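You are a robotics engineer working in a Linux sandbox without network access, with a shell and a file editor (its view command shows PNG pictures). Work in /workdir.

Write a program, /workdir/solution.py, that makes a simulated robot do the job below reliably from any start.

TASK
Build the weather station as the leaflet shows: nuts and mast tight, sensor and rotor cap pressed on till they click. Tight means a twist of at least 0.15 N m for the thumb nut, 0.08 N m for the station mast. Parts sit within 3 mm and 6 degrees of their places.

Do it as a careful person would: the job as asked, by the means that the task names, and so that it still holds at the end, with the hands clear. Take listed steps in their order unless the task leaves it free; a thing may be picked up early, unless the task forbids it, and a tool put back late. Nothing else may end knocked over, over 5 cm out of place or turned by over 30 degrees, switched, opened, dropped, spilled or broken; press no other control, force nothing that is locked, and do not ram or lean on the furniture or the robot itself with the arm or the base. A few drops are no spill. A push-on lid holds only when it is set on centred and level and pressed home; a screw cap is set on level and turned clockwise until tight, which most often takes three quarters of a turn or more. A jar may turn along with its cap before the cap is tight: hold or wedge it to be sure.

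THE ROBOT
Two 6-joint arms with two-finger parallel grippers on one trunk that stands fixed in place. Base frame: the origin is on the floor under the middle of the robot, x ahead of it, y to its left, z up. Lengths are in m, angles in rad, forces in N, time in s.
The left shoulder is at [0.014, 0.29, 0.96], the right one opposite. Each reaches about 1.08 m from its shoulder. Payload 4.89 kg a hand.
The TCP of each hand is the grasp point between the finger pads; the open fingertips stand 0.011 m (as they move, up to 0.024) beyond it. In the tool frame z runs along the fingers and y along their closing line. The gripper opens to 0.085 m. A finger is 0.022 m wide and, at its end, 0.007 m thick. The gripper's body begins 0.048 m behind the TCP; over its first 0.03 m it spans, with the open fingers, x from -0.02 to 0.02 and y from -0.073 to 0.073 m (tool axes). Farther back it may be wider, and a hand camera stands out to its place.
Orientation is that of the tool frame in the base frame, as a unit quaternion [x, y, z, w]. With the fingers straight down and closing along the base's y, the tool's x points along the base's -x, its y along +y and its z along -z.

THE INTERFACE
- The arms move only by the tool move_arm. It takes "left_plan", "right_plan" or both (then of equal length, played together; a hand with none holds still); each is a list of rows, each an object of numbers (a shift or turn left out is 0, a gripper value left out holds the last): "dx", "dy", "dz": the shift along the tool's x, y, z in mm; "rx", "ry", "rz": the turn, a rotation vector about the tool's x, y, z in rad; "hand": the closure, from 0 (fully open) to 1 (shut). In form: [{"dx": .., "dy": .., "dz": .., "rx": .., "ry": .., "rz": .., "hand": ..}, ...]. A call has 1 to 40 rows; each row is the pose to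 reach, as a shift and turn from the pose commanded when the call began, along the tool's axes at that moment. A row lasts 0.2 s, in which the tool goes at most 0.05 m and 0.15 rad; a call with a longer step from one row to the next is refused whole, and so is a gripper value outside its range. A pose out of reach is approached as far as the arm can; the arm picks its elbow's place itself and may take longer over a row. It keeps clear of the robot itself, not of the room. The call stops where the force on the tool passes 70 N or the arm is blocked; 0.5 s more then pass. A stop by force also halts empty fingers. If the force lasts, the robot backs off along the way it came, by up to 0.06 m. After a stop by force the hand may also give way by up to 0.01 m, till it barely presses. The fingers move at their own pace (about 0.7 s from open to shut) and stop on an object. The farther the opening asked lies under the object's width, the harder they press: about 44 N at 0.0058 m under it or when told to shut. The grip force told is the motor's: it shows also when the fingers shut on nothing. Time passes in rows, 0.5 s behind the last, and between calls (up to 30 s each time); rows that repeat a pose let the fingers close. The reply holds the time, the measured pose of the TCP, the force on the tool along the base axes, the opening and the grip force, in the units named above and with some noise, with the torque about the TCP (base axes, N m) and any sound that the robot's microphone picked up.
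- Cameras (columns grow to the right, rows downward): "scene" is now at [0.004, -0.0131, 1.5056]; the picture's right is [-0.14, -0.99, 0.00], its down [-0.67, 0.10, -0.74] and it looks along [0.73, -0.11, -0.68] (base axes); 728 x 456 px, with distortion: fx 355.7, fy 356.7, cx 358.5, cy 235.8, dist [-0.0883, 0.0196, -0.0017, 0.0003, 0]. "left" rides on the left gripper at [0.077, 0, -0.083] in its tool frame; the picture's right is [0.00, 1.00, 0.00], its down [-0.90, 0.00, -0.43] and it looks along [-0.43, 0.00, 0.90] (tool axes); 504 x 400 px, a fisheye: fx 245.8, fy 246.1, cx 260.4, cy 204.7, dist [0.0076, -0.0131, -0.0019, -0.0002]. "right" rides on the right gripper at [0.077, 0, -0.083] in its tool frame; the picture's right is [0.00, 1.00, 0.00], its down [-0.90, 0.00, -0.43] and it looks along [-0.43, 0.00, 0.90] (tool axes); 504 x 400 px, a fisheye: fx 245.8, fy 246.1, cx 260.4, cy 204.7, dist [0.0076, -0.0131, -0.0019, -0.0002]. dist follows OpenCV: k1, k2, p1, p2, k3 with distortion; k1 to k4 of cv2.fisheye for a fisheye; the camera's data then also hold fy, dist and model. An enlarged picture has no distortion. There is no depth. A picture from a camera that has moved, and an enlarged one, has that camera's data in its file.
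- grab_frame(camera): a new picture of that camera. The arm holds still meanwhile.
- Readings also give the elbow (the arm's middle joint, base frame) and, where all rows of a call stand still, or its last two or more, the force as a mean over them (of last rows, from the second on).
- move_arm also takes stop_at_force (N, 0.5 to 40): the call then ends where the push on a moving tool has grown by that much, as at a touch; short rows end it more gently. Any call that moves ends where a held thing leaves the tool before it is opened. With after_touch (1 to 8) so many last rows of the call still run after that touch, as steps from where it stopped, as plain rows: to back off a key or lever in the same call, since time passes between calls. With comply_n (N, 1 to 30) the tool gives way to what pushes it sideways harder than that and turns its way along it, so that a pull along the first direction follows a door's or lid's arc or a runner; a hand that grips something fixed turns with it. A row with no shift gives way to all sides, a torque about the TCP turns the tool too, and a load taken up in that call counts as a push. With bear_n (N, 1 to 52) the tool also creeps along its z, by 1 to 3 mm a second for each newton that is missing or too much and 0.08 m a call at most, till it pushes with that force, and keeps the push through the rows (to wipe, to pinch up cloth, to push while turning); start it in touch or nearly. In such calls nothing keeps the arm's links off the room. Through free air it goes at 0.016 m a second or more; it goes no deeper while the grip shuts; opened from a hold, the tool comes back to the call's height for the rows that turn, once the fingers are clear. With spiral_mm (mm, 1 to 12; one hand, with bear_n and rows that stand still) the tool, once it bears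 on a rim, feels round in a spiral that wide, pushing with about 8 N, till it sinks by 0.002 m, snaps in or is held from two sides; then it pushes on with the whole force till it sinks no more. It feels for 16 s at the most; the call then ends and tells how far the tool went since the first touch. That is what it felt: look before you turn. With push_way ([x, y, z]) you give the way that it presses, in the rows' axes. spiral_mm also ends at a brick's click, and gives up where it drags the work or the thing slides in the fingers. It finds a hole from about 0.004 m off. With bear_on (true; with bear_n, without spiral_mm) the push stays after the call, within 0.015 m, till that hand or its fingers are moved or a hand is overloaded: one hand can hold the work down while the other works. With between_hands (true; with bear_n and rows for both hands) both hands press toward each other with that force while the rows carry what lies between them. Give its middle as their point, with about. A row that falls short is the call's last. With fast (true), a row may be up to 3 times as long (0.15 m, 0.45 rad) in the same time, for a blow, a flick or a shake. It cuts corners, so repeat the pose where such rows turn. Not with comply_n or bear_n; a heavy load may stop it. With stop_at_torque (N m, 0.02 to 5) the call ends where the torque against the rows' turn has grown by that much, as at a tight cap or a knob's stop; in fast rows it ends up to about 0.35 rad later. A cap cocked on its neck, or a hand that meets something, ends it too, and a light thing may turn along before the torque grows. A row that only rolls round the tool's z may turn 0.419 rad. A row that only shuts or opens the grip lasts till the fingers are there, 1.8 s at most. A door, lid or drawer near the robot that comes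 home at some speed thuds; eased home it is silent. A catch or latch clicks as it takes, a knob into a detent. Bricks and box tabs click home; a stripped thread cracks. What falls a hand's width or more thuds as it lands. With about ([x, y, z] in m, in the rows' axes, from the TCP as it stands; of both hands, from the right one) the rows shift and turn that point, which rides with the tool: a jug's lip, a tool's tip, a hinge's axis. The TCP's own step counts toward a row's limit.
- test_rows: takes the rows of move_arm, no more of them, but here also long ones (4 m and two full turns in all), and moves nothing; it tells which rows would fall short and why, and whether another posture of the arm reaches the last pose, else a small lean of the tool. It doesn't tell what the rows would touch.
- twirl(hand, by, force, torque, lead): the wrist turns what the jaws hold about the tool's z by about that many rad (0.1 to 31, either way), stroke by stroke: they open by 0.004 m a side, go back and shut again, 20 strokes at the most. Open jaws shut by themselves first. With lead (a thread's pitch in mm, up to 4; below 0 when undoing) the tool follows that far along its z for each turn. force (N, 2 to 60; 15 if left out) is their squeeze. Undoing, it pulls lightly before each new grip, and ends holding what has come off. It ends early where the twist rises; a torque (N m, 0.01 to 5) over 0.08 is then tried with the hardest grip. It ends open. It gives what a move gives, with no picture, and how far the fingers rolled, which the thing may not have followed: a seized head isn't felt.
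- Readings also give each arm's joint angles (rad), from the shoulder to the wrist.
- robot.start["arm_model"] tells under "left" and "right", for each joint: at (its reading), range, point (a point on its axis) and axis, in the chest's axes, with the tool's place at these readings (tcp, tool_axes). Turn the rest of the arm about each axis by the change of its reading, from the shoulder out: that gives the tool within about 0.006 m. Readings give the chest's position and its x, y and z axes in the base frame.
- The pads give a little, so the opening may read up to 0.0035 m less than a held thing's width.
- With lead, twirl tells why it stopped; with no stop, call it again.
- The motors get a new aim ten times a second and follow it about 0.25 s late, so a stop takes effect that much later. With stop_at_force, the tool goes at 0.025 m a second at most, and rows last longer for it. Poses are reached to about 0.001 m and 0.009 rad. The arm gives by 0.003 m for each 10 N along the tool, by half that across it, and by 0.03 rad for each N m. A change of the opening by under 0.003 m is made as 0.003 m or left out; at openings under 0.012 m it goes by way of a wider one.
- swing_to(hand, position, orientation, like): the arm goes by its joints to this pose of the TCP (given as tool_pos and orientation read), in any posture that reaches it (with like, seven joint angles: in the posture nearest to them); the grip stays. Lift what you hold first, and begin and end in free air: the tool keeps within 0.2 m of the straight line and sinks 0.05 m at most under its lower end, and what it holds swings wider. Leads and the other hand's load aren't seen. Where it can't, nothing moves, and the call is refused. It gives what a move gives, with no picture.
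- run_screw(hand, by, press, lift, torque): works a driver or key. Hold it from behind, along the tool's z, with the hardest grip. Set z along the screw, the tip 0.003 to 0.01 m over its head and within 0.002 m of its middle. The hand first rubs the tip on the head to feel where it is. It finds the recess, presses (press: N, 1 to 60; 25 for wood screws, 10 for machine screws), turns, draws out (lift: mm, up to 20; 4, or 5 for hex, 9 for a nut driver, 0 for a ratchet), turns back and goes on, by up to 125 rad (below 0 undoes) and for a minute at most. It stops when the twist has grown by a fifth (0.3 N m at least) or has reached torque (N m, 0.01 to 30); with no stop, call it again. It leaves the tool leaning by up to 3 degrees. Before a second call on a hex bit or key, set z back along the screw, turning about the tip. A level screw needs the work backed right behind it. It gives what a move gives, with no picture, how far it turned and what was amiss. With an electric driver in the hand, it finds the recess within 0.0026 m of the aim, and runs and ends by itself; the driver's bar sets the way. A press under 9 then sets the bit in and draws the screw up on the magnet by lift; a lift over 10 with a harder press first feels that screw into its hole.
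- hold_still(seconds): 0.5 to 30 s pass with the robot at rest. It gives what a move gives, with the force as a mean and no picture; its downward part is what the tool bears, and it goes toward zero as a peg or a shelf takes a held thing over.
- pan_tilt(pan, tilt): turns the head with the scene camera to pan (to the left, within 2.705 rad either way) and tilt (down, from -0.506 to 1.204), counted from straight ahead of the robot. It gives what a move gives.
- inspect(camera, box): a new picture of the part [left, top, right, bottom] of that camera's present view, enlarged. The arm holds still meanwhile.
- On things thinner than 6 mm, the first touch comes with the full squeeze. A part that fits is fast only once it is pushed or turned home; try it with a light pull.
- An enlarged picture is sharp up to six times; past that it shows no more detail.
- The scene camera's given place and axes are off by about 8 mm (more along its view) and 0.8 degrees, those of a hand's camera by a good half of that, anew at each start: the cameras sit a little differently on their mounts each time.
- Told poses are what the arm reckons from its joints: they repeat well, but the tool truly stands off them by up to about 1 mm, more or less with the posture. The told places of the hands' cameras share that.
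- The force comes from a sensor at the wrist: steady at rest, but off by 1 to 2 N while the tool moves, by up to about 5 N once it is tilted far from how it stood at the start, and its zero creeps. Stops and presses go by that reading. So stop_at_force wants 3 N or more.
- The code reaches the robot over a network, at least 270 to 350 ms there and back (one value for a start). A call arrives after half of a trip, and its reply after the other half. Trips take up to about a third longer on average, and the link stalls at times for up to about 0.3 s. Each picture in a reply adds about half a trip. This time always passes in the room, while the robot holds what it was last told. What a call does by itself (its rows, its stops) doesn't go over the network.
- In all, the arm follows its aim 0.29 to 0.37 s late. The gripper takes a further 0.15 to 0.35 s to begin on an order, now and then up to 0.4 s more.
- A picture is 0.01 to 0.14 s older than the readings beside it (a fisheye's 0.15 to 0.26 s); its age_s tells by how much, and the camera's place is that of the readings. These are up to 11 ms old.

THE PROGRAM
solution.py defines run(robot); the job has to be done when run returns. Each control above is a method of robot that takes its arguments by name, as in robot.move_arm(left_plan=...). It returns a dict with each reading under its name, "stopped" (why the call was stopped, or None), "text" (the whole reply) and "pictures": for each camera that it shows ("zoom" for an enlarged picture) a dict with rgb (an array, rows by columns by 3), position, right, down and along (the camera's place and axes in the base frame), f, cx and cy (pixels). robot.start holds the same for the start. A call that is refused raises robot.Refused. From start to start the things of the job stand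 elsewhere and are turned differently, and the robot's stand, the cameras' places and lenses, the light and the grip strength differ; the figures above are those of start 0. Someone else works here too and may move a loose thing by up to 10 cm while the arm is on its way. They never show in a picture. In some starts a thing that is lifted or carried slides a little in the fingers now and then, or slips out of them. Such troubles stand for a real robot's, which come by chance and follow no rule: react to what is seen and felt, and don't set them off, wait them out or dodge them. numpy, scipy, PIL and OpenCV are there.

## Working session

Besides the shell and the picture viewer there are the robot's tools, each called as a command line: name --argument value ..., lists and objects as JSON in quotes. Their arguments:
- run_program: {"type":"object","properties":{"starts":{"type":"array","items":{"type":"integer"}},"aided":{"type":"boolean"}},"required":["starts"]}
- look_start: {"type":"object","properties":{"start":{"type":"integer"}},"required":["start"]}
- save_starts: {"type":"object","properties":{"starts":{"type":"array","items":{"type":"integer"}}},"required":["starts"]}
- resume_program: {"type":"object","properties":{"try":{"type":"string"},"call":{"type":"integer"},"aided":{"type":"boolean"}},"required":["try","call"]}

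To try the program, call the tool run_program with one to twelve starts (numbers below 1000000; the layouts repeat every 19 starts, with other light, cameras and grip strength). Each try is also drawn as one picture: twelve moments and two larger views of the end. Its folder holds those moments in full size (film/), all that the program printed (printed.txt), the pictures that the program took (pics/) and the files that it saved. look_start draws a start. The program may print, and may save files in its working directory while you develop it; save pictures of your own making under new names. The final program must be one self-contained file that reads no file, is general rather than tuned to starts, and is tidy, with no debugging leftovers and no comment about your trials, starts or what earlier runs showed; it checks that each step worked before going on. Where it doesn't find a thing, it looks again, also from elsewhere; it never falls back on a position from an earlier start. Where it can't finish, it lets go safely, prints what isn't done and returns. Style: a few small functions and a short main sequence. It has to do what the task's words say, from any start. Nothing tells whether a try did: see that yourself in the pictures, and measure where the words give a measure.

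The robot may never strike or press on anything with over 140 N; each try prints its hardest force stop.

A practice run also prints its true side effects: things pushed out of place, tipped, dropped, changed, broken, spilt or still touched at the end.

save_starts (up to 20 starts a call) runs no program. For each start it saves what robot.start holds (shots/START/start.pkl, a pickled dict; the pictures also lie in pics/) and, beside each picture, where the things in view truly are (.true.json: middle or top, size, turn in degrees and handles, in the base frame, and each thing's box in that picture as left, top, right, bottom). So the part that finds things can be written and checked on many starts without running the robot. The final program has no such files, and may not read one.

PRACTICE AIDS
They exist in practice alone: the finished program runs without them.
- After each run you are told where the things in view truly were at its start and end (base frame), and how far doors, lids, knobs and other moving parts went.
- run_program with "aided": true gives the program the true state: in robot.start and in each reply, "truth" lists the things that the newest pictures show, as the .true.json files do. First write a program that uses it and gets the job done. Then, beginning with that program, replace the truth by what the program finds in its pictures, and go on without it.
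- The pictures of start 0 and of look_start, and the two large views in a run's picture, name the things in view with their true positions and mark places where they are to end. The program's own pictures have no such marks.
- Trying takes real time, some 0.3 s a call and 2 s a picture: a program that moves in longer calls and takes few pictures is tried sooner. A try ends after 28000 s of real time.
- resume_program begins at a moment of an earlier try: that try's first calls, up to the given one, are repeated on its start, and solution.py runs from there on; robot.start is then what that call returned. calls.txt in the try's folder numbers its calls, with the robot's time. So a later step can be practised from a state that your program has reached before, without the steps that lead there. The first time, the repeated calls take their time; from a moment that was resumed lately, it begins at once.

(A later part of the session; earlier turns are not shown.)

```bash
cd /workdir && cat src/e_arm.py src/g_hands.py
```

```text
# ---------------------------------------------------------------- the arms

UPPER, FORE, OFFSET, WRIST, HAND = 425., 392., 134., 100., 242.
MOUNT = pose((77, 0, -83), (0, -.4435, 0)) @ spin(pi / 2)
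WIDEST, FAR = 85., 15.


class Mishap(Exception):
    """A step went wrong, and may be tried again."""


class Unfinished(Exception):
    """The job cannot be finished."""


def fingertip(opening):
    """How far the fingertips stand beyond the TCP."""
    return np.interp(opening, (12, 25, 40, 60, 85), (24.4, 24, 22.7, 19.1, 11))


def balls(r, xs, ys, zs):
    return np.pad(box(xs, ys, zs), ((0, 0), (0, 1)), constant_values=r)


def hand_spheres(width, play=0.):
    """Rows of x, y, z and radius that fill a hand which stands open by that play over a width."""
    y, tip = (width + play) / 2, fingertip(width)
    finger = np.vstack([
        balls(0, (-11, 11), (y, y + 7), [tip]),
        balls(3.5, (-7.5, 0, 7.5), [y + 3.5], (tip - 3.5, tip - 9)),
        balls(6.5, (-4.5, 4.5), [y + 6.5], (tip - 17, tip - 29)),
        balls(12, (-7, 7), [y + 12], [tip - 48]), balls(12, (-7, 7), [y + 23], [tip - 58]),
        balls(19, [0], [30 + .7 * y], [-58]), balls(19, [0], [46 + .3 * y], [-80])])
    return np.vstack([
        finger, finger * (1, -1, 1, 1), balls(10, (-9.5, 0, 9.5), (-12, 0, 12), [-57]),
        balls(20, [0], [0], [-75]), balls(38, [0], [0], (-116, -150, -185)),
        balls(24, (-42, 55, 87), (-8, 8), [-102])])


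def hand_things(T, opening):
    fingers = T @ spin(np.array([0, pi])) @ pose((0, opening / 2, fingertip(opening)))
    return [*[Thing('finger', finger) for finger in fingers], Thing('palm', T), Thing('wrist', T)]


def clearance(points, radii, things, floor=TABLE):
    """For each row of spheres: how far it stays from the things and the floor, up to FAR."""
    P, r = points.reshape(-1, 3), np.broadcast_to(radii, points.shape[:-1]).ravel()
    gap, low = P[:, 2] - r - floor, np.arange(len(P))
    for top, thing in sorted([(t.corners[:, 2].max(), t) for t in things], key=lambda e: -e[0]):
        low = low[P[low, 2] - r[low] < top + FAR]
        near = low[norm(P[low] - thing.middle, axis=1) - r[low] < thing.shape.radius + FAR]
        if len(near):
            gap[near] = np.minimum(gap[near], thing.distance(P[near]) - r[near])
    return gap.reshape(points.shape[:-1]).min(-1, initial=FAR)


class Arm:
    """One arm. Its grasp is the tool's pose in the frame of the thing that it holds."""

    def __init__(self, robot, name, scene):
        self.robot, self.name, self.scene, self.other = robot, name, scene, None
        self.side = 1 if name == 'left' else -1
        self.base = np.array([60., 420 * self.side, 960])
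        self.home = down((450, 560 * self.side, 1100), .3 * self.side)
        self.camera, self.lens = Camera(), robot.start['pictures'][name]
        self.held, self.grasp, self.hold, self.heard = None, None, 0., ''
        self.note(robot.start)

    def joints(self, T):
        """Base, shoulder, elbow, pitch, swing and roll; the elbow never quite straightens."""
        z = T[..., :3, 2]
        W = T[..., :3, 3] - HAND * z - self.base
        out = norm(W[..., :2], axis=-1).clip(OFFSET)
        base = np.arctan2(W[..., 1], W[..., 0]) + self.side * np.arcsin(OFFSET / out)
        radial = np.stack([np.cos(base), np.sin(base), 0 * base], -1)
        across = np.cross(UP, radial)
        link = unit(np.cross(z, across))
        a, h = ((W - WRIST * link) * radial).sum(-1), (W - WRIST * link)[..., 2]
        elbow = np.arccos(((a * a + h * h - UPPER ** 2 - FORE ** 2) / 2 / UPPER / FORE).clip(-1, .976))
        shoulder = np.arctan2(h, a) + np.arctan2(FORE * np.sin(elbow), UPPER + FORE * np.cos(elbow))
        pitch = np.arctan2(link[..., 2], (link * radial).sum(-1))
        roll = np.arctan2(-(link * T[..., :3, 1]).sum(-1), -(link * T[..., :3, 0]).sum(-1))
        return np.stack([base, shoulder, elbow, pitch, np.arcsin((z * across).sum(-1)), roll], -1)

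    def links(self, Q):
        """For rows of joint angles: the tool's poses, and points along the wrist and forearm."""
        base, shoulder, elbow, pitch, swing, roll = Q.T
        plane = pose(self.base) @ spin(base)
        upper, fore = (length * np.c_[np.cos(a), 0 * a, np.sin(a)]
                       for length, a in ((UPPER, shoulder), (FORE, shoulder - elbow)))
        inner = plane @ pose(upper + fore - OFFSET * self.side * LEFT, np.outer(-pitch, LEFT))
        outer = inner @ pose(WRIST * AHEAD, np.outer(swing, AHEAD)) @ pose(turn=pi * LEFT)
        forearm = carried(plane, np.stack([upper + fore, upper + .7 * fore], 1))
        points = np.concatenate([forearm, inner[:, None, :3, 3], outer[:, None, :3, 3]], 1)
        return outer @ pose(HAND * UP, np.outer(-roll, UP)), points

    def reaches(self, T):
        elbow, pitch, swing, roll = np.moveaxis(self.joints(T)[..., 2:], -1, 0)
        return ((.26 < elbow) & (elbow < 2.5) & (-1 < pitch) & (pitch < 1.5) & (abs(swing) < 1.1)
                & (abs(roll) < 2.8))

    def gaps(self, T, spheres, things, floor=TABLE):
        """For each pose, how far the arm and the spheres on its tool stay from the things."""
        points = np.concatenate([carried(T, spheres[:, :3]), self.links(self.joints(T))[1]], 1)
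        return clearance(points, np.r_[spheres[:, 3], 58, 50, 58, 58], things, floor)

    def spheres(self, opening=None):
        """The hand, and what it holds."""
        if not self.held:
            return hand_spheres(self.width, max((opening or 0) - self.width, 0))
        points = self.held.shape.points
        points = carried(inv(self.grasp), points[::len(points) // 150 + 1])
        return np.vstack([hand_spheres(self.width), np.c_[points, np.ones(len(points))]])

    def obstacles(self):
        other = self.other
        return self.scene.things() + hand_things(other.T, other.width) + [other.held] * bool(other.held)

    def way(self, knots):
        """Poses through the knots by the joints, three to a row of a move."""
        Q = self.joints(knots)

        def at(shares):
            return self.links(np.stack([np.interp(shares, range(len(Q)), q) for q in Q.T], 1))[0]
        shares = np.linspace(0, len(Q) - 1, 40)
        T = at(shares)
        D = inv(T[:-1]) @ T[1:]
        rows = np.r_[0, np.cumsum(np.maximum(norm(D[:, :3, 3], axis=1) / 40,
                                             norm(turn_of(D), axis=1) / .125))]
        return at(np.interp(np.linspace(0, rows[-1], 3 * int(rows[-1] + .99) + 1), rows, shares))

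    def route(self, goal, spheres):
        """Up, across at the least height that is free, and down."""
        things, ends = self.obstacles(), np.array([self.T, goal])
        least = np.minimum(self.gaps(ends, spheres, things), 4) - 4
        for height in np.arange(ends[:, 2, 3].min(), 1350, 25):
            up, over = (lifted(T, np.linspace(0, max(height - T[2, 3], 0), 8)) for T in ends)
            across = self.way(np.array([up[-1], over[-1]]))
            if self.gaps(across, spheres, things, self.scene.floor()).min() > 12:
                legs = self.way(up), self.way(over[::-1])
                if all(self.gaps(leg, spheres, things).min() > gap for leg, gap in zip(legs, least)):
                    return np.concatenate([legs[0][3::3], across[3::3], legs[1][3::3], [goal] * 2])
        raise Mishap('no free way')

    def note(self, reply):
        turn = Rotation.from_quat(reply[self.name + '_orientation']).as_rotvec()
        self.T = pose(1000 * np.array(reply[self.name + '_tool_pos']), turn)
        self.width = 1000 * reply[self.name + '_width']
        self.heard += str(reply.get('heard') or '')
        if self.held:
            self.held.T = self.T @ inv(self.grasp)
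            if self.width < self.hold - max(2.5, .2 * self.hold) or 'left the' in str(reply['stopped']):
                lost, self.held = self.held, None
                self.scene.lose(lost)
                raise Mishap(f'the {lost.kind} slipped out')

    def call(self, control, **arguments):
        try:
            reply = getattr(self.robot, control)(**arguments)
        except self.robot.Refused as refusal:
            raise Mishap(str(refusal))
        self.note(reply)
        return reply

    def move(self, poses, opening=None, **options):
        """Plays the poses. Gives why the arm stopped short, if it did."""
        size = 40 if options else 24
        for start in range(0, len(poses), size):
            D = inv(self.T) @ np.array(poses[start:start + size])
            rows = [dict(zip(('dx', 'dy', 'dz', 'rx', 'ry', 'rz'), row))
                    for row in np.c_[D[:, :3, 3], turn_of(D)].tolist()]
            if opening is not None:
                rows[0]['hand'] = float(np.clip(1 - opening / WIDEST, 0, 1))
            if why := self.call('move_arm', **{self.name + '_plan': rows}, **options)['stopped']:
                return why

    def go(self, goal, opening=None):
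        """Moves round what is in the way. The other arm makes room, unless it offers something."""
        other = self.other
        if goal is not self.home and not other.held and norm(other.T - other.home) > 20:
            other.go(other.home)
        if why := self.move(self.route(goal, self.spheres(opening)), opening):
            raise Mishap(why)

    def line(self, goal, step=15.):
        """Goes straight to the goal, or as near to it as the arm reaches."""
        goal = self.links(self.joints(goal[None]))[0][0]
        D = inv(self.T) @ goal
        count = int(max(norm(D[:3, 3]) / step, norm(turn_of(D)) / .08)) + 1
        if why := self.move(between(self.T, goal, (np.arange(1, count + 3) / count).clip(0, 1))):
            raise Mishap(why)

    def touch(self, goal, slow=(0,), force=5.):
        """Goes straight to the goal or till it touches, creeping near these distances from it.

        Gives how far it stayed short.
        """
        whole = norm(goal[:3, 3] - self.T[:3, 3]) + 1e-6
        left = [whole]
        while left[-1] > 0:
            left.append(max(left[-1] - np.clip(abs(np.subtract(slow, left[-1])).min() - 3, 1, 5), 0))
        self.move(between(self.T, goal, 1 - np.array(left[1:]) / whole), stop_at_force=force)
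        return norm(goal[:3, 3] - self.T[:3, 3])

    def open(self, opening):
        self.held = None
        self.move([self.T], opening)

    def grip(self, thing, width):
        self.move([self.T], 0)
        if not -4 < self.width - width < 3:
            self.open(width + 10)
            raise Mishap(f'the {thing.kind} was not between the fingers')
        self.held, self.grasp, self.hold = thing, inv(thing.T) @ self.T, self.width

    def look(self, place, half):
        """An enlarged picture of what lies within that distance of a place."""
        centre = point(inv(self.T @ MOUNT), place)
        right = unit(np.cross(LEFT, centre))
        P = centre + half * box((-1, 0, 1), (-1, 0, 1), [0]) @ [right, np.cross(unit(centre), right), UP]
        angles = np.arctan2(norm(P[:, :2], axis=1, keepdims=True), P[:, 2:]) * unit(P[:, :2])
        pixels = self.lens['f'] * angles + (self.lens['cx'], self.lens['cy'])
        pixels = pixels.clip(0, self.lens['rgb'].shape[1::-1]).round().astype(int)
        reply = self.robot.inspect(camera=self.name, box=np.r_[pixels.min(0), pixels.max(0)].tolist())
        near = hand_things(self.T, self.width)[:3]
        if self.other.held:
            near += hand_things(self.other.T, self.other.width)
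        if self.held:
            near.append(Thing(self.held.kind, self.held.T))
        return View(reply['pictures']['zoom'], self.camera, near)

    def view(self, place, distance, half, slant=0., like=None):
        """Goes where the camera sees the place from that distance, at about that slant, and looks.

        The hand is turned about as it is in the pose like, if one is given.
        """
        spheres = self.spheres()
        x, z = (spheres[spheres[:, 2] > -20] - np.r_[MOUNT[:3, 3], 0]).T[[0, 2]]
        aside = min(.2, np.arctan2(-x, z).min() - half / distance + .1 * (not self.held))
        turns, slants, extra = box(np.arange(-pi, pi, pi / 12), np.arange(-.3, 1.1, .1), (0, 40, 90)).T
        T = down(place, turns, slants - aside) @ pose(
            np.outer(distance + extra, [np.sin(aside), 0, -np.cos(aside)]) - MOUNT[:3, 3])
        cost = 4 * abs(slants - slant) + extra / 50
        cost += .15 * abs(self.joints(T) - self.joints(self.T))[:, 5]
        if like is not None:
            cost += norm(T[:, :3, 1] - like[:3, 1], axis=1)
        fine = np.flatnonzero(self.reaches(T))
        fine = fine[self.gaps(T[fine], spheres, self.scene.things(), self.scene.floor()) > 13]
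        if not len(fine):
            raise Mishap('no view of that place')
        self.go(T[fine[cost[fine].argmin()]])
        return self.look(place, half)


# ---------------------------------------------------------------- looking round

def nearest(arms, place):
    return min(arms, key=lambda arm: norm(arm.base - place))


def observe(arms, place, distance=300., half=125., slant=0., like=None):
    """Looks at a place and brings the scene up to date with what shows there."""
    arm = nearest(arms, place)
    view = arm.view(place, distance, half, slant, like)
    arm.scene.forget(view, arm.scene.loose)
    arm.scene.discover(view)
    return view


def calibrate(arm):
    """Learns how the camera sits on the hand, from all round a large part that lies on the table."""
    scene = arm.scene
    large = [t for t in scene.loose if t.kind == 'foot' or t.kind in PLATES
             and clearance(t.corners[None], 0, scene.fixtures, 0)[0] > 12]
    for thing in 2 * sorted(large, key=lambda thing: norm(thing.middle - arm.base))[:2]:
        others, arm.camera.error = scene.things(but=thing), np.eye(4)
        thing.T = pose(np.r_[thing.T[:2, 3], TABLE]) @ spin(turn_of(thing.T)[2])
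        views = [arm.view(thing.middle, distance + thing.shape.radius, thing.shape.radius + 20,
                          slant, down(yaw=yaw + .3 * arm.side))
                 for distance, slant, yaw in ((330, 0, -1.6), (130, .5, -2.4), (130, .5, -.8),
                                              (130, .5, .8), (130, .5, 2.4), (330, 0, 1.6))]
        for guides in [guide(thing, view, unexplained(view, others), others) for view in views], None:
            fit(thing, views, others, (8, 8, .1, .001, .001, .08), reaches=(4, 6, 4, 3, 3, 3),
                guides=guides, camera=arm.camera)
        if min(agreement(thing, [view], others)[0] for view in views) > .4:
            return
    raise Unfinished(f'the {arm.name} camera could not be calibrated')


def survey(arms):
    """Finds the table, the boards and the parts on it."""
    scene = arms[0].scene

    def pictures(places, distance, half):
        return [nearest(arms, place).view(place, distance, half) for place in places]

    def chart(views):
        scene.chart(views)
        for colour, view in itertools.product(('green', 'blue', 'white'), views[:3]):
            scene.discover(view, [colour])
    wide = pictures(box([850], (200, -150, -500), [TABLE]), 560, 270)
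    chart(wide)
    tiles = []
    for arm, ys in zip(arms[::-1], ((-720, -460, -200), (60, 320))):
        calibrate(arm)
        tiles += pictures([np.array([x, y, TABLE]) for k, y in enumerate(ys)
                           for x in (700, 960)[::(-1) ** k]], 420, 165)
    chart(wide + tiles)
    for view in tiles:
        scene.discover(view)
    scene.last_seen['mast'] = scene.fixtures[1].middle
    find(arms, 'mast')


def examine(arms, thing):
    """Looks closely at where a thing was seen. Gives what is there now, and the views of it."""
    scene, place = arms[0].scene, thing.middle
    top = observe(arms, place)
    there = [t for t in scene.loose if t.kind == thing.kind and norm(t.middle - place) < 130]
    if not there:
        return None, []
    thing, arm = min(there, key=lambda t: norm(t.middle - place)), nearest(arms, place)
    radius, slant = thing.shape.radius, np.arccos(unit(top.eye - thing.middle)[2]) + .5
    views = [top, arm.view(thing.middle, 160 + radius, radius + 25, slant, arm.T)]
    return scene.locate(thing, views), views


def search(arms, kind):
    """Looks over the table bit by bit, and yields before each look."""
    scene = arms[0].scene
    focus = scene.last_seen.get(kind, np.array([800., -150, TABLE]))
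    for shift, slant, yaw in ((0, 0, 0), (100, .45, 1.5), (50, .45, -1.5)):
        places = box(np.arange(680, 1200, 200) - shift / 2, np.arange(-900, 700, 200) + shift, [TABLE])
        for place in sorted(places[scene.inland(places) > 0], key=lambda p: norm(p - focus)):
            yield
            with contextlib.suppress(Mishap):
                observe(arms, place, 380, 150, slant, down(yaw=yaw) if slant else None)
        scene.upset.add(kind)
        scene.lost.add(kind)
    yield


def find(arms, kind):
    """A loose part of that kind, with close views of it. One that lies on another comes first."""
    scene = arms[0].scene

    def urgency(thing):
        away = 0 if scene.site is None else norm((thing.middle - scene.site)[:2])
        on_top = scene.on_station(thing.middle) or thing.corners[:, 2].min() > TABLE + 11
        return min(thing.credit, .9) - away / 2000 + (on_top and kind in scene.lost)
    for _ in search(arms, kind):
        for thing in sorted([t for t in scene.loose if t.kind == kind], key=urgency, reverse=True):
            if thing in scene.loose:
                scene.last_seen[kind] = thing.middle
                found, views = examine(arms, thing)
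                if found and found.kind == kind:
                    return found, views
    raise Unfinished(f'no {kind} is to be found')


# ---------------------------------------------------------------- handling parts

def take(pick, k, thing, views):
    """Grips the thing in the k-th way, after a last look from just above it, and lifts it."""
    arm, scene, width = pick.arm, pick.arm.scene, pick.widths[k]
    grasp = pick.G[k]
    thing.T = pick.T[k] @ inv(grasp)
    arm.go(lifted(pick.T[k], 35), width + pick.play)
    view = arm.look(thing.middle, thing.shape.radius + 25)
    scene.forget(view, [thing])
    if thing not in scene.loose:
        raise Mishap(f'the {thing.kind} is no longer there')
    views = [old for old in views if old.camera is arm.camera] + [view]
    settle(thing, views, scene.things(), (1, 1, 1, .001, .001, .01))
    arm.line(lifted(thing.T @ grasp, 25))
    if arm.touch(thing.T @ grasp) > 3:
        raise Mishap(f'the fingers met something beside the {thing.kind}')
    scene.loose.remove(thing)
    arm.grip(thing, width)
    arm.line(lifted(arm.T, 25), 10)


def check_grasp(arm, *spreads):
    """Looks at how the held part sits between the fingers. Gives that picture.

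    Most likely it sits as it was gripped; it may have slid down, or have turned.
    """
    view = arm.look(arm.held.middle - 8 * UP, max(arm.held.shape.radius + 12, 42))
    part, closing = view.near[-1], arm.T[:3, 1]
    spreads = spreads or ((.5, .5, .8, .004, .01, .01), (.5, .5, 4, .004, .02, .01),
                          (2, .5, 3, .01, .15, .03))
    frame = pose(point(arm.T, 15 * UP)) @ spin(np.arctan2(-closing[0], closing[1]))
    if settle(part, [view], [], *spreads, frame=frame) > .25:
        arm.grasp, arm.held.T = inv(part.T) @ arm.T, part.T
    return view


def let_go(arm, rise=35.):
    arm.open(min(arm.width + 8, WIDEST))
    arm.line(lifted(arm.T, rise))


def set_down(arm, T):
    """Sets the held thing on the table at about that pose of its own."""
    thing = arm.held
    arm.go(lifted(T @ arm.grasp, 30))
    check_grasp(arm)
    goal = T @ arm.grasp
    arm.line(lifted(goal, 15))
    arm.touch(lifted(goal, -6), slow=(3, 6))
    arm.scene.loose.append(thing)
    let_go(arm)


def rake(arm, thing, T, opening, shift):
    arm.go(lifted(T, 30), opening)
    if arm.touch(T) < 3:
        arm.touch(pose(shift) @ T, slow=(norm(shift) - 10,), force=8)
        thing.T = pose((arm.T - T)[:3, 3] * (.9, .9, 0)) @ thing.T
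    arm.line(lifted(arm.T, 30))


def relay(arms, thing, views, users, uses=()):
    """Moves a part to where it is easier to take, or else a neighbour that hems it in."""
    scene, arm = arms[0].scene, nearest(arms, thing.middle)
    for play in (PLAY, PLAY / 2):
        if plan := plan_relay(thing, pick_options(arms, thing, play), users, uses):
            pick, place, k = plan
            take(pick, k, thing, views)
            return set_down(pick.arm, place.T[k] @ inv(place.G[k]))
    near = [t for t in scene.loose if t is not thing and t.distance(thing.corners).min() < 25]
    if near and uses is not None:
        other, views = examine(arms, min(near, key=lambda t: t.distance(thing.corners).min()))
        return other and relay(arms, other, views, [arm], None)
    if not (plan := plan_rake(arm, thing)):
        raise Mishap(f'the {thing.kind} lies where it cannot be taken')
    rake(arm, thing, *plan)


def hand_over(giver, taker, meeting, grasp, width):
    thing = giver.held
    giver.go(meeting @ giver.grasp)
    check_grasp(giver, (.3, .3, .5, .02, .05, .02), (2, .5, 3, .1, .2, .1))
    taker.go(thing.T @ grasp @ pose(-40 * UP), width + PLAY)
    seen = Thing(thing.kind, thing.T)
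    view = taker.look(thing.middle, thing.shape.radius + 15)
    if settle(seen, [view], [], (1, 1, 1, .02, .02, .02), (2, 2, 2, .1, .1, .1)) < .25:
        seen.T = thing.T
    taker.line(seen.T @ grasp @ pose(-25 * UP))
    try:
        if taker.touch(seen.T @ grasp) > 3:
            raise Mishap(f'the fingers missed the offered {thing.kind}')
        taker.grip(seen, width)
    except Mishap:
        taker.line(taker.T @ pose(-45 * UP))
        raise
    seen.credit = thing.credit
    giver.open(giver.width + PLAY)
    giver.line(giver.T @ pose(-45 * UP))
    giver.go(giver.home)
    check_grasp(taker, (1.5, .5, 1.5, .004, .06, .004))


def put_aside(arm):
    """Sets down whatever the hand holds, so that it can be taken anew."""
    thing = arm.held
    for poses in resting_poses([arm], thing):
        poses = poses.reshape(-1, 4, 4)
        cost = efforts(arm, (poses @ arm.grasp)[None], np.array([arm.width]), arm.scene.things(), 1.1)
        if np.isfinite(cost.min()):
            return set_down(arm, poses[cost.argmin()])
    arm.go(down(free_spots([arm], thing, 1)[0] + 100 * UP))
    arm.touch(lifted(arm.T, -100))
    arm.scene.lose(thing)
    let_go(arm)


def persist(arms, action, *arguments, tries=8):
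    """Does a step. After a mishap it frees the hands, looks round and tries again."""
    scene = arms[0].scene
    scene.lost.clear()
    for attempt in range(tries):
        try:
            for arm in arms:
                if arm.held:
                    put_aside(arm)
            if attempt and scene.station:
                place = scene.site + 50 * UP
                scene.refind_station(nearest(arms, place).view(place, 380, 190))
            for kind in scene.lost & set(scene.last_seen):
                observe(arms, np.r_[scene.last_seen[kind][:2], TABLE + 20])
            return action(arms, *arguments)
        except Mishap as mishap:
            reason = str(mishap)
            print(f'Trying again: {reason}.')
    raise Unfinished(reason)
```

```bash
cd /workdir && cat src/f_plan.py; cat f.sh; cat lib.py; cat dev.py
```

```text
# ---------------------------------------------------------------- planning

def site(centre, width, cost=0., turn=UPRIGHT):
    """A place to grip: the fingers close on that centre along the turned y axis."""
    return pose(centre) @ turn, width, cost


SITES = dict(
    foot=[site((0, 0, 48.5), 42.3, 5 * norm(turn), pose(turn=turn))
          for turn in box((0, -.13, .13), (0, .13), [0])],
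    sensor=[site((0, 0, 17), 16), site((0, 0, 6), 16, 2), site((0, 0, 28), 12.9, 2),
            site((0, 0, 17), 34, 2, ROLLED)],
    spacer=[site((0, 0, 7.5), 15), site((0, 0, 11.5), 15, .6), site((0, 0, 8), 16, 2, ROLLED)],
    louvre=[site((x, 0, z), 54, abs(x) / 25 + z / 3) for x in (0, -20, 20, -42, 42) for z in (4.3, 7)],
    nut=[site((0, 0, 8), 26)],
    mast=[site((0, 0, 74), 5.6), site((0, 0, 38), 20, 1)],
    vane=[*[site((0, 0, 8), 19.8, abs(a), spin(a)) for a in (0, -.5, .5)],
          site((0, 0, 9), 17.5, 1, ROLLED), site((-24, 0, 9), 6.4, 1, ROLLED)],
    collar=[site((0, 0, 8), 18), site((0, 0, 12.5), 18, .6), site((0, 0, 9), 18, 2, ROLLED)],
    hub=[site((0, 0, 7.5), 50, 0, spin(a)) for a in np.arange(8) * pi / 12],
    cup=[site((3.5, 0, 4), 11), site((43, -1.3, 4), 32, .5, ROLLED),
         site((43, -3.6, 4), 31.5, 3, ROLLED),
         *[site((43, 1, 4), 32, 2 * abs(a), pose(turn=a * LEFT) @ ROLLED) for a in (0, -.6, .6)]],
    cap=[site((0, 0, 4.8), 25.6)])
SITES['roof'] = SITES['louvre'] + [site((0, 0, 22.5), 6.2, 4, spin(a)) for a in (.8, 1.57, 2.3)]
# Where on the pad that centre may lie: how far to its side, and how far behind its tip.
PADS = (0, 2.5), (0, 5), (0, 8), (0, 12), (0, 17), (-7, 4), (7, 4)
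PLAY, REACH = 10., 835.


@functools.cache
def grasps(kind):
    """The ways to hold a thing: the tool's poses in its frame, their widths and their costs."""
    found = []
    tilts = pose(turn=np.outer(np.arange(0, 2 * pi, pi / 12), LEFT))[:, None]
    for (frame, width, cost), (x, depth) in itertools.product(SITES[kind], PADS):
        G = frame @ tilts @ spin(np.array([0, pi][:1 + (TURNS[kind] < 3)]))
        G = (G @ pose((x, 0, depth - fingertip(width)))).reshape(-1, 4, 4)
        spheres = hand_spheres(width, PLAY)
        gap = clearance(carried(G, spheres[:, :3]), spheres[:, 3], [Thing(kind, UPRIGHT)], -1e3)
        found += [(g, width, cost + 5 / depth + abs(x) / 14) for g in G[gap > 2]]
    return tuple(map(np.array, zip(*found)))


def efforts(arm, T, widths, things, steepest, play=PLAY, rise=35., askew=.28, margin=.4):
    """What it costs to come down to tool poses, a row of them to each width; inf where none can."""
    lean, slope = lean_of(T), abs(T[..., 2, 1])
    fine = (lean < steepest) & (slope < askew)
    fine[fine] = arm.reaches(T[fine]) & arm.reaches(lifted(T[fine], rise))
    cost = np.where(fine, 2 * lean + 4 * slope, np.inf)
    cost[fine] += .05 * arm.joints(T[fine])[:, 5] ** 2
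    stages = [(0, 0)] + [(height, play) for height in (0, 7, 20, 40, 70, 110, 160)]
    for width, (height, more) in itertools.product(set(widths), stages):
        chosen = np.isfinite(cost) & (widths == width)[:, None]
        if chosen.any():
            gap = arm.gaps(lifted(T[chosen], height), hand_spheres(width, more), things)
            cost[chosen] += np.where(gap > margin + height / 80, 1 / gap.clip(.4, 7), np.inf)
    return cost


class Options:
    """For each way to hold a thing that has one of these poses: the best tool pose and its cost."""

    def __init__(self, arm, kind, poses, things, steepest=1.1, wanted=True, play=PLAY, **limits):
        G, widths, own = grasps(kind)
        wanted = np.broadcast_to(wanted, len(G))
        costs = np.full((len(G), len(poses)), np.inf)
        costs[wanted] = efforts(arm, poses @ G[wanted, None], widths[wanted], things, steepest, play,
                                **limits)
        self.arm, self.G, self.widths, self.play = arm, G, widths, play
        self.costs, self.T = costs + own[:, None] / 2, poses[costs.argmin(1)] @ G
        self.cost = self.costs.min(1)
        self.possible = np.isfinite(self.cost)


def pick_options(arms, thing, play=PLAY):
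    return [Options(arm, thing.kind, alike(thing.kind, thing.T), arm.scene.things(but=thing), play=play)
            for arm in arms]


def best_pair(picks, places):
    """Of options to pick and to place, arm by arm: the best pick, its place, and which grasp."""
    totals = [pick.cost + place.cost for pick, place in zip(picks, places)]
    k = np.argmin([total.min() for total in totals])
    return (picks[k], places[k], totals[k].argmin()) if np.isfinite(totals[k].min()) else None


def stretch(arms, places):
    """How far places lie beyond what all of these arms reach from above."""
    return np.max([norm(places[..., :2] - arm.base[:2], axis=-1) - REACH for arm in arms], 0).clip(0)


def free_spots(arms, thing, count):
    """Places on the table with room for the thing, clear of the station, within easy reach."""
    scene = arms[0].scene
    places = box(np.arange(560, 1000, 15), np.arange(-600, 600, 15), [TABLE])
    room = np.min([other.distance(places + 5 * UP) for other in scene.things(but=thing)]
                  + [scene.inland(places) - 20, norm((places - scene.site)[:, :2], axis=1) - 115], 0)
    cost = ((thing.shape.radius + 35 - room).clip(0) / 10 + stretch(arms, places) / 50
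            + norm(places - thing.middle, axis=1) / 500)
    cost[room < thing.shape.radius * .8 + 8] += 100
    spots = []
    for _ in range(count):
        spots.append(places[cost.argmin()])
        cost[norm(places - spots[-1], axis=1) < 50] = np.inf
    return spots


def resting_poses(arms, thing):
    """Yields, for free spots and for each way to lie: rows of like poses, one to each turn."""
    for spot, rest in itertools.product(free_spots(arms, thing, 5), RESTS[thing.kind]):
        yield np.array([alike(thing.kind, resting(thing.kind, rest, yaw, spot + UP).T)
                        for yaw in yaws(thing.kind, rest)[::2]])


def plan_relay(thing, picks, users, uses):
    """How to set a thing down where its users reach it; if that can be done, ready for a use."""
    things, plans = users[0].scene.things(but=thing), []

    def options(poses, holds):
        return [Options(hold.arm, thing.kind, poses.reshape(-1, 4, 4), things, wanted=hold.possible)
                for hold in holds]

    def costs(poses, holds):
        return np.min([(new.costs + hold.cost[:, None]).min(0).reshape(len(poses), -1).min(1)
                       for new, hold in zip(options(poses, holds), holds)], 0)
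    for poses in resting_poses(users, thing):
        total = costs(poses, picks) + (costs(poses, uses).clip(0, 100) if uses else 0)
        plans.append((total.min() + len(plans), poses[total.argmin()]))
        if total.min() < 100:
            break
    return best_pair(picks, options(min(plans, key=lambda plan: plan[0])[1], picks))


def plan_rake(arm, thing):
    """How to draw a part nearer and into the open: the tool's pose behind it, its opening, its shift."""
    things, out, plans = arm.scene.things(but=thing), thing.middle - arm.base, []
    bottom, top = np.sort(thing.corners[:, 2])[[0, -1]]
    opening = 45. if thing.shape.radius > 50 else 12.
    for turn, tilt in itertools.product(np.linspace(-1.5, 1.5, 13), (0, .3, .5, .7, .9)):
        yaw = np.arctan2(out[1], out[0]) + turn
        way, slack = spin(yaw)[:3, 0], 4 + (top - bottom) * np.tan(tilt)
        behind = thing.middle + way * (((thing.corners - thing.middle) @ way).max() + slack)
        T = down(np.r_[behind[:2], bottom + 2], yaw, tilt) @ pose((-11, 0, -fingertip(opening)))
        T = T @ spin(np.array([0, pi]))
        cost = efforts(arm, T[None], np.array([opening]), things, 1, play=0)[0]
        if np.isfinite(cost.min()):
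            T, shifts = T[cost.argmin()], np.outer(np.arange(10, 160, 10), -way)
            room = clearance(thing.corners + 15 * UP + shifts[:, None], 0, things)
            free = (clearance(thing.corners + 2 * UP + shifts[:, None], 0, things) > 1) & (
                arm.gaps(pose(shifts) @ T, hand_spheres(opening), things) > 0) & (
                arm.scene.inland(thing.middle + shifts) > thing.shape.radius + 30)
            cost = (cost.min() + stretch([arm], thing.middle + shifts) / 10 - room / 3
                    + abs(norm(shifts, axis=1) - 50) / 50)
            plans += [(c, T, opening, shift - slack * way)
                      for c, shift in zip(cost[np.cumprod(free) > 0], shifts)]
    return min(plans, key=lambda plan: plan[0])[1:] if plans else None


def plan_handover(arms, thing, pick, place):
    """Two grasps that leave each other room, and where in the air the hands can meet with them."""
    pairs, G, widths = [], pick.G, pick.widths
    for j in [j for j in np.argsort(place.cost)[:8] if place.possible[j]]:
        taker = hand_things(G[j], widths[j] + PLAY)
        for width in set(widths[pick.possible]):
            givers = np.flatnonzero(pick.possible & (widths == width))
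            spheres = hand_spheres(width, PLAY)
            gaps = clearance(carried(G[givers], spheres[:, :3]), spheres[:, 3], taker, -1e3)
            pairs += [(pick.cost[i] + place.cost[j] + 30 / gap, i, j)
                      for i, gap in zip(givers, gaps) if gap > 2.5]
    spots = np.array(free_spots(arms, thing, 8)) + 80 * UP
    for _, i, j in sorted(pairs)[:20]:
        mean, apart = unit(G[i, :3, 2] + G[j, :3, 2]), unit(G[j, :3, 2] - G[i, :3, 2])
        upright = np.eye(4)
        upright[:3, :3] = np.cross(apart, -mean), apart, -mean
        turns = spin(np.array([-.5, 0, .5]) + pi * (pick.arm.side < 0))[:, None]
        poses = (pose(spots) @ turns @ upright @ pose(-thing.shape.middle)).reshape(-1, 4, 4)
        cost = sum(efforts(arm, (poses @ G[k] @ pose(back * UP))[None], widths[[k]],
                           arm.scene.things(but=thing), 1.3, rise=50, askew=1)[0]
                   for arm, k in ((pick.arm, i), (place.arm, j)) for back in (0, -45))
        if np.isfinite(cost.min()):
            return i, j, poses[cost.argmin()]


def plan_site(arms, foot):
    """A pose for the foot that both arms reach from above, and the parts that lie there."""
    scene = arms[0].scene
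    if stretch(arms, foot.middle) == 0:
        return foot.T, []
    x, y, turn = box(np.arange(640, 880, 15), np.arange(-240, 240, 15), np.arange(-4, 4) * pi / 8).T
    poses = pose(np.c_[x, y, 0 * x + TABLE]) @ spin(turn + turn_of(foot.T)[2])
    bases = carried(poses, box(np.linspace(-80, 80, 7), np.linspace(-60, 60, 5), [5]))
    free = (scene.inland(bases).min(1) > 12) & (clearance(bases, 0, scene.fixtures, 0) > 12)
    poses, parts = poses[free], [thing for thing in scene.loose if thing is not foot]
    if not len(poses):
        return foot.T, []
    gaps = np.array([clearance(bases[free], 18, [part], 0) for part in parts])
    cost = ((gaps < 0).sum(0) + ((FAR - gaps) / 70).clip(0, .2).sum(0) + abs(turn[free]) / 3
            + stretch(arms, poses[:, :3, 3]) / 8 + norm(poses[:, :3, 3] - foot.middle, axis=1) / 300)
    best = cost.argmin()
    return poses[best], [part for part, gap in zip(parts, gaps[:, best]) if gap < 0]
grep -v "examine\|locate\|move_arm.*force': 5.0}.*\] \(stopped in row [0-9]* (.* hand): force\)\?$\|> find\|< find\|check_grasp\|best_pair\|bring\|allow a turn" $1 | cut -c1-5,13-17,19-${2:-190} | sed 's/   */ /g'
import glob as _g
for _f in sorted(_g.glob('/workdir/src/[a-z]_*.py')): exec(compile(open(_f).read(),_f,'exec'))
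def draw(view,things,others=None,sc=1,im=None,col=(0,255,0)):
    im=cv2.resize(np.uint8(view.rgb),None,fx=sc,fy=sc) if im is None else im
    for t in things:
        P,S=view.edges(t,things if others is None else others)
        for a,b in zip((view.project(carried(t.T,P-S*.3))+.5)*sc-.5,(view.project(carried(t.T,P+S*.3))+.5)*sc-.5):
            cv2.line(im,tuple(np.round(a*16).astype(int)),tuple(np.round(b*16).astype(int)),col,1,cv2.LINE_AA,4)
    return im
def sheet(ims,f='/workdir/tmp/a.png',cols=4):
    ims=list(ims)+[ims[0]*0]*(-len(ims)%cols); cv2.imwrite(f,np.vstack([np.hstack(ims[k:k+cols]) for k in range(0,len(ims),cols)])[:,:,::-1])
PAL=dict(table=(70,50,40),wood=(200,150,90),grass=(60,110,20),green=(0,170,120),blue=(60,120,255),white=(255,255,255),grey=(170,0,200),yellow=(255,230,0),orange=(255,120,0),red=(255,0,0))
def classes(view):
    ev=view.colours(); return np.uint8(sum(np.maximum(ev[k],0)[...,None]*np.array(c) for k,c in PAL.items()))
import pickle
def stream(f):
    f=open(f,'rb')
    while True:
        try: yield pickle.load(f)
        except (EOFError,pickle.UnpicklingError): return
class Run:
    "a recorded run: R.view(n), R.things(n), R.settles, R.calls[n]"
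    def __init__(s,name):
        s.dir=_g.glob(f'/workdir/runs/{name}*' if '_' in str(name) else f'/workdir/runs/*_start{name}')[0] if '_' in str(name) else sorted(_g.glob(f'/workdir/runs/*_start{name}'))[-1]
        s.calls=[c for c in stream(s.dir+'/rec.pkl') if not isinstance(c[2],str)]
        for c in s.calls[1:]:
            if c[0]!='inspect': c[2]['pictures']={}
        s.looks={}; s.settles=[]; s.cams={}
        for n,w,d in stream(s.dir+'/snap.pkl'):
            if w=='look': s.looks[n]=d
            elif w=='settle': s.settles.append((n,d))
        for n,d in s.looks.items():
            c=s.cams.setdefault(d['side'],Camera()); c.error,c.table=d['error'],d['table']
    def view(s,n):
        p=dict(s.calls[n][2]['pictures']['zoom']); p['rgb']=cv2.imdecode(p['rgb'],1); d=s.looks[n]
        v=View(p,s.cams[d['side']],[Thing(*t) for t in d['near']]); v.n=n; return v
    def things(s,n,groups=('fixtures','station','loose')): return [Thing(*t) for g in groups for t in s.looks[n][g]]
    def after(s,n): return min([m for m in s.looks if m>n] or [n])
    def pic(s,n,sc=1,size=504,later=True):
        v=s.view(n); th=s.things(s.after(n) if later else n); im=draw(v,th,sc=sc)
        for m,d in s.settles:
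            if d['views'][-1]==n: im=draw(v,[Thing(d['kind'],d['after'])],[t for t in th if t.kind!=d['kind'] or norm(t.T-d['after'])>10],sc=sc,im=im,col=(255,0,255)) if not (v.near and v.near[-1].kind==d['kind']) else draw(View_without(v),[Thing(d['kind'],d['after'])],[],sc=sc,im=im,col=(255,0,255))
        out=np.zeros((int(size*sc),int(size*sc),3),np.uint8); im=im[:len(out),:len(out)]; out[:im.shape[0],:im.shape[1]]=im
        cv2.putText(out,str(n),(5,20),0,.6,(255,255,0),2); return out
def View_without(v):
    import copy; v=copy.copy(v); v.near=v.near[:-1]; return v
def recal(R,zs=.2,quiet=False):
    ns=sorted(R.looks); log=open(R.dir+'/log.txt').read().split('\n')
    for c in [int(l.split()[0]) for l in log if '> calibrate' in l]:
        vs=[n for n in ns if n>c][:6]; th=R.things(R.after(vs[-1])); views=[R.view(n) for n in vs]
        t=min([t for t in th if t.kind in('foot','louvre','roof')],key=lambda t:sum(norm(v.project(t.middle)-v.size/2) for v in views))
        t.T=pose(np.r_[t.T[:2,3],TABLE])@spin(turn_of(t.T)[2]); views[0].camera.error=views[0].camera.error.copy()
        for _ in 0,1: fit(t,views,th,(8,8,zs,.001,.001,.08),reaches=(8,6,4,3,3,3),camera=views[0].camera)
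        if not quiet: print(t.kind,t.T[:3,3].round(1),views[0].camera.error[:3,3].round(1),turn_of(views[0].camera.error).round(4))


# ================= development footer (never part of the final program)
import pickle as _pickle, time as _time, traceback as _tb
class _D: log=None; n=0; t=0.; views=0; depth=0; arms=None; scene=None; hook=None; snap=None; limit=3000
def _say(*a):
    print(f'{_D.n:4d} {_D.t:6.1f} {_time.process_time():5.1f} '+'  '*_D.depth+' '.join(map(str,a)),file=_D.log,flush=True)
def _snap(what,d):
    if _D.snap: _pickle.dump((_D.n,what,d),_D.snap); _D.snap.flush()
def _s(x):
    if isinstance(x,Thing): return f'{x.kind}({x.T[0,3]:.1f},{x.T[1,3]:.1f},{x.T[2,3]-740:.1f} up{x.T[2,2]:.2f}'+(f' c{x.credit:.2f})' if x.credit<9 else ')')
    if isinstance(x,Arm): return x.name
    if isinstance(x,View): return f'v{getattr(x,"n","?")}'
    if isinstance(x,Step): return f'{x.kind}#{[s is x for s in STEPS].index(True)+1}'
    if isinstance(x,Options): return f'{x.arm.name}:{x.possible.sum()}'
    if isinstance(x,np.ndarray):
        if x.shape==(4,4): return f'[{x[0,3]:.1f},{x[1,3]:.1f},{x[2,3]-740:.1f} lean{lean_of(x):.2f}]'
        return str(x.round(1).tolist()) if x.size<7 else f'arr{x.shape}'
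    if isinstance(x,(list,tuple)):
        if x and isinstance(x[0],Arm) and len(x)==2 and isinstance(x[1],Arm): return ''
        return '('+' '.join(map(_s,x[:8]))+')'
    if isinstance(x,(float,np.floating)): return f'{x:.2f}'
    if isinstance(x,(Scene,dict)): return ''
    return getattr(x,'__name__',None) or str(x)
def _trace(owner,name,enter=True):
    f=owner[name] if isinstance(owner,dict) else getattr(owner,name)
    @functools.wraps(f)
    def g(*a,**k):
        head=name+' '+' '.join(map(_s,a))
        if enter: _say('>',head)
        if _D.hook: _D.hook(name,a,k)
        _D.depth+=enter
        try: r=f(*a,**k)
        except (Mishap,Unfinished) as e:
            _D.depth-=enter; _say('!',name,repr(e)); raise
        _D.depth-=enter
        if r is not None or not enter: _say('<' if enter else '=',name if enter else head,'->',_s(r))
        return r
    if isinstance(owner,dict): owner[name]=g
    else: setattr(owner,name,g)
for _n in 'survey calibrate stand_foot mount look_over bring find examine take relay hand_over set_down put_aside lower press_home screw_down tighten check_grasp'.split():
    if _n in globals(): _trace(globals(),_n)
for _n in 'is_seated plan_site plan_relay plan_handover plan_rake best_pair'.split():
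    if _n in globals(): _trace(globals(),_n,False)
for _k,_v in FINISH.items(): FINISH[_k]=[globals()[_f.__name__] for _f in _v]
_trace(Arm,'touch',False)
_settle=settle
def settle(thing,views,others,*a,**k):
    T=thing.T; m=thing.middle; r=_settle(thing,views,others,*a,**k)
    _say('  settle',_s(thing),_s(views),'moved',_s(thing.middle-m),'turn',(turn_of(thing.T@inv(T))*100).round(1).tolist(),f'share {r:.2f}')
    _snap('settle',dict(kind=thing.kind,before=T,after=thing.T,views=[getattr(v,'n',0) for v in views],share=r))
    if _D.hook: _D.hook('settled',(thing,views,others,T),{})
    return r
def _changes(name):
    f=getattr(Scene,name)
    def g(self,*a,**k):
        old=list(self.loose); r=f(self,*a,**k)
        d=['+'+_s(t) for t in self.loose if t not in old]+['-'+_s(t) for t in old if t not in self.loose]
        if d: _say(' ',name,' '.join(d))
        if _D.hook: _D.hook(name,(self,*a),k)
        return r
    setattr(Scene,name,g)
for _n in ('discover','forget','locate'): _changes(_n)
_route=Arm.route
def _route2(self,goal,spheres):
    try: return _route(self,goal,spheres)
    except Mishap:
        _say('NO ROUTE',self.name,_s(self.T),_s(goal),self.joints(np.array([self.T,goal])).round(2).tolist())
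        _pickle.dump((self.name,self.T,goal,spheres,[(t.kind,t.T) for t in self.obstacles()]),open('noroute.pkl','wb')); raise
Arm.route=_route2
_look=Arm.look
def _look2(self,*a,**k):
    v=_look(self,*a,**k); v.n=_D.n; sc=self.scene
    L=lambda ts:[(t.kind,t.T) for t in ts]
    _snap('look',dict(side=self.name,error=self.camera.error,table=self.camera.table,near=L(v.near),fixtures=L(sc.fixtures),station=L(sc.station),loose=L(sc.loose),T=self.T,width=self.width,grasp=self.grasp if self.held else None))
    return v
Arm.look=_look2
_init=Arm.__init__
def _init2(self,*a):
    _init(self,*a); _D.arms=((_D.arms or [])+[self])[-2:]; _D.scene=self.scene
Arm.__init__=_init2
class _Recorder:
    def __init__(s,robot,rec):
        s.r,s.start,s.Refused,s.rec=robot,robot.start,robot.Refused,rec
        if rec: _pickle.dump(('start',{},robot.start),rec); rec.flush()
    def __getattr__(s,k):
        def f(**kw):
            try: r=getattr(s.r,k)(**kw)
            except s.Refused as e:
                _say('REFUSED',k,e)
                if s.rec: _pickle.dump((k,kw,str(e)),s.rec); s.rec.flush()
                raise
            _D.n+=1; _D.t=r.get('t',_D.t)
            if _D.t>_D.limit: raise RuntimeError('time limit')
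            if s.rec:
                q=dict(r); q['pictures']={c:{**p,'rgb':cv2.imencode('.png',p['rgb'])[1]} for c,p in (r.get('pictures') or {}).items()}
                _pickle.dump((k,kw,q),s.rec); s.rec.flush()
            extra=[l for l in r.get('text','').split('\n') if l and not l.startswith(('t:','left_','right_','chest','head','left joints','right joints','pictures'))]
            side='left' if 'left_plan' in kw or kw.get('hand')=='left' else 'right'
            opts={a:b for a,b in kw.items() if not a.endswith('plan') and a!='push_way'}
            if k!='inspect' and (extra or opts):
                _say(f'  [{k} {side} {opts}] z={r[side+"_tool_pos"][2]*1000-740:.1f} w={r[side+"_width"]*1000:.1f} F={r[side+"_ft_force"]}',' | '.join(extra).replace("the force on the tool changed by as much as was asked; the commanded pose now lies on the row's line, as far along as the tool got",'force')[:400])
            return r
        return f
_run=run
def run(robot,log='log.txt',rec='rec.pkl',snap='snap.pkl'):
    _D.snap=snap and open(snap,'wb'); _D.log=open(log,'w'); _D.n=_D.depth=0
    try: _run(_Recorder(robot,rec and open(rec,'wb')))
    except Exception:
        _say(_tb.format_exc()); print(_tb.format_exc()[-600:])
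    _say('END',' '.join(map(_s,_D.scene.station))); print(f'calls {_D.n} t {_D.t:.0f} cpu {_time.process_time():.0f}')
```

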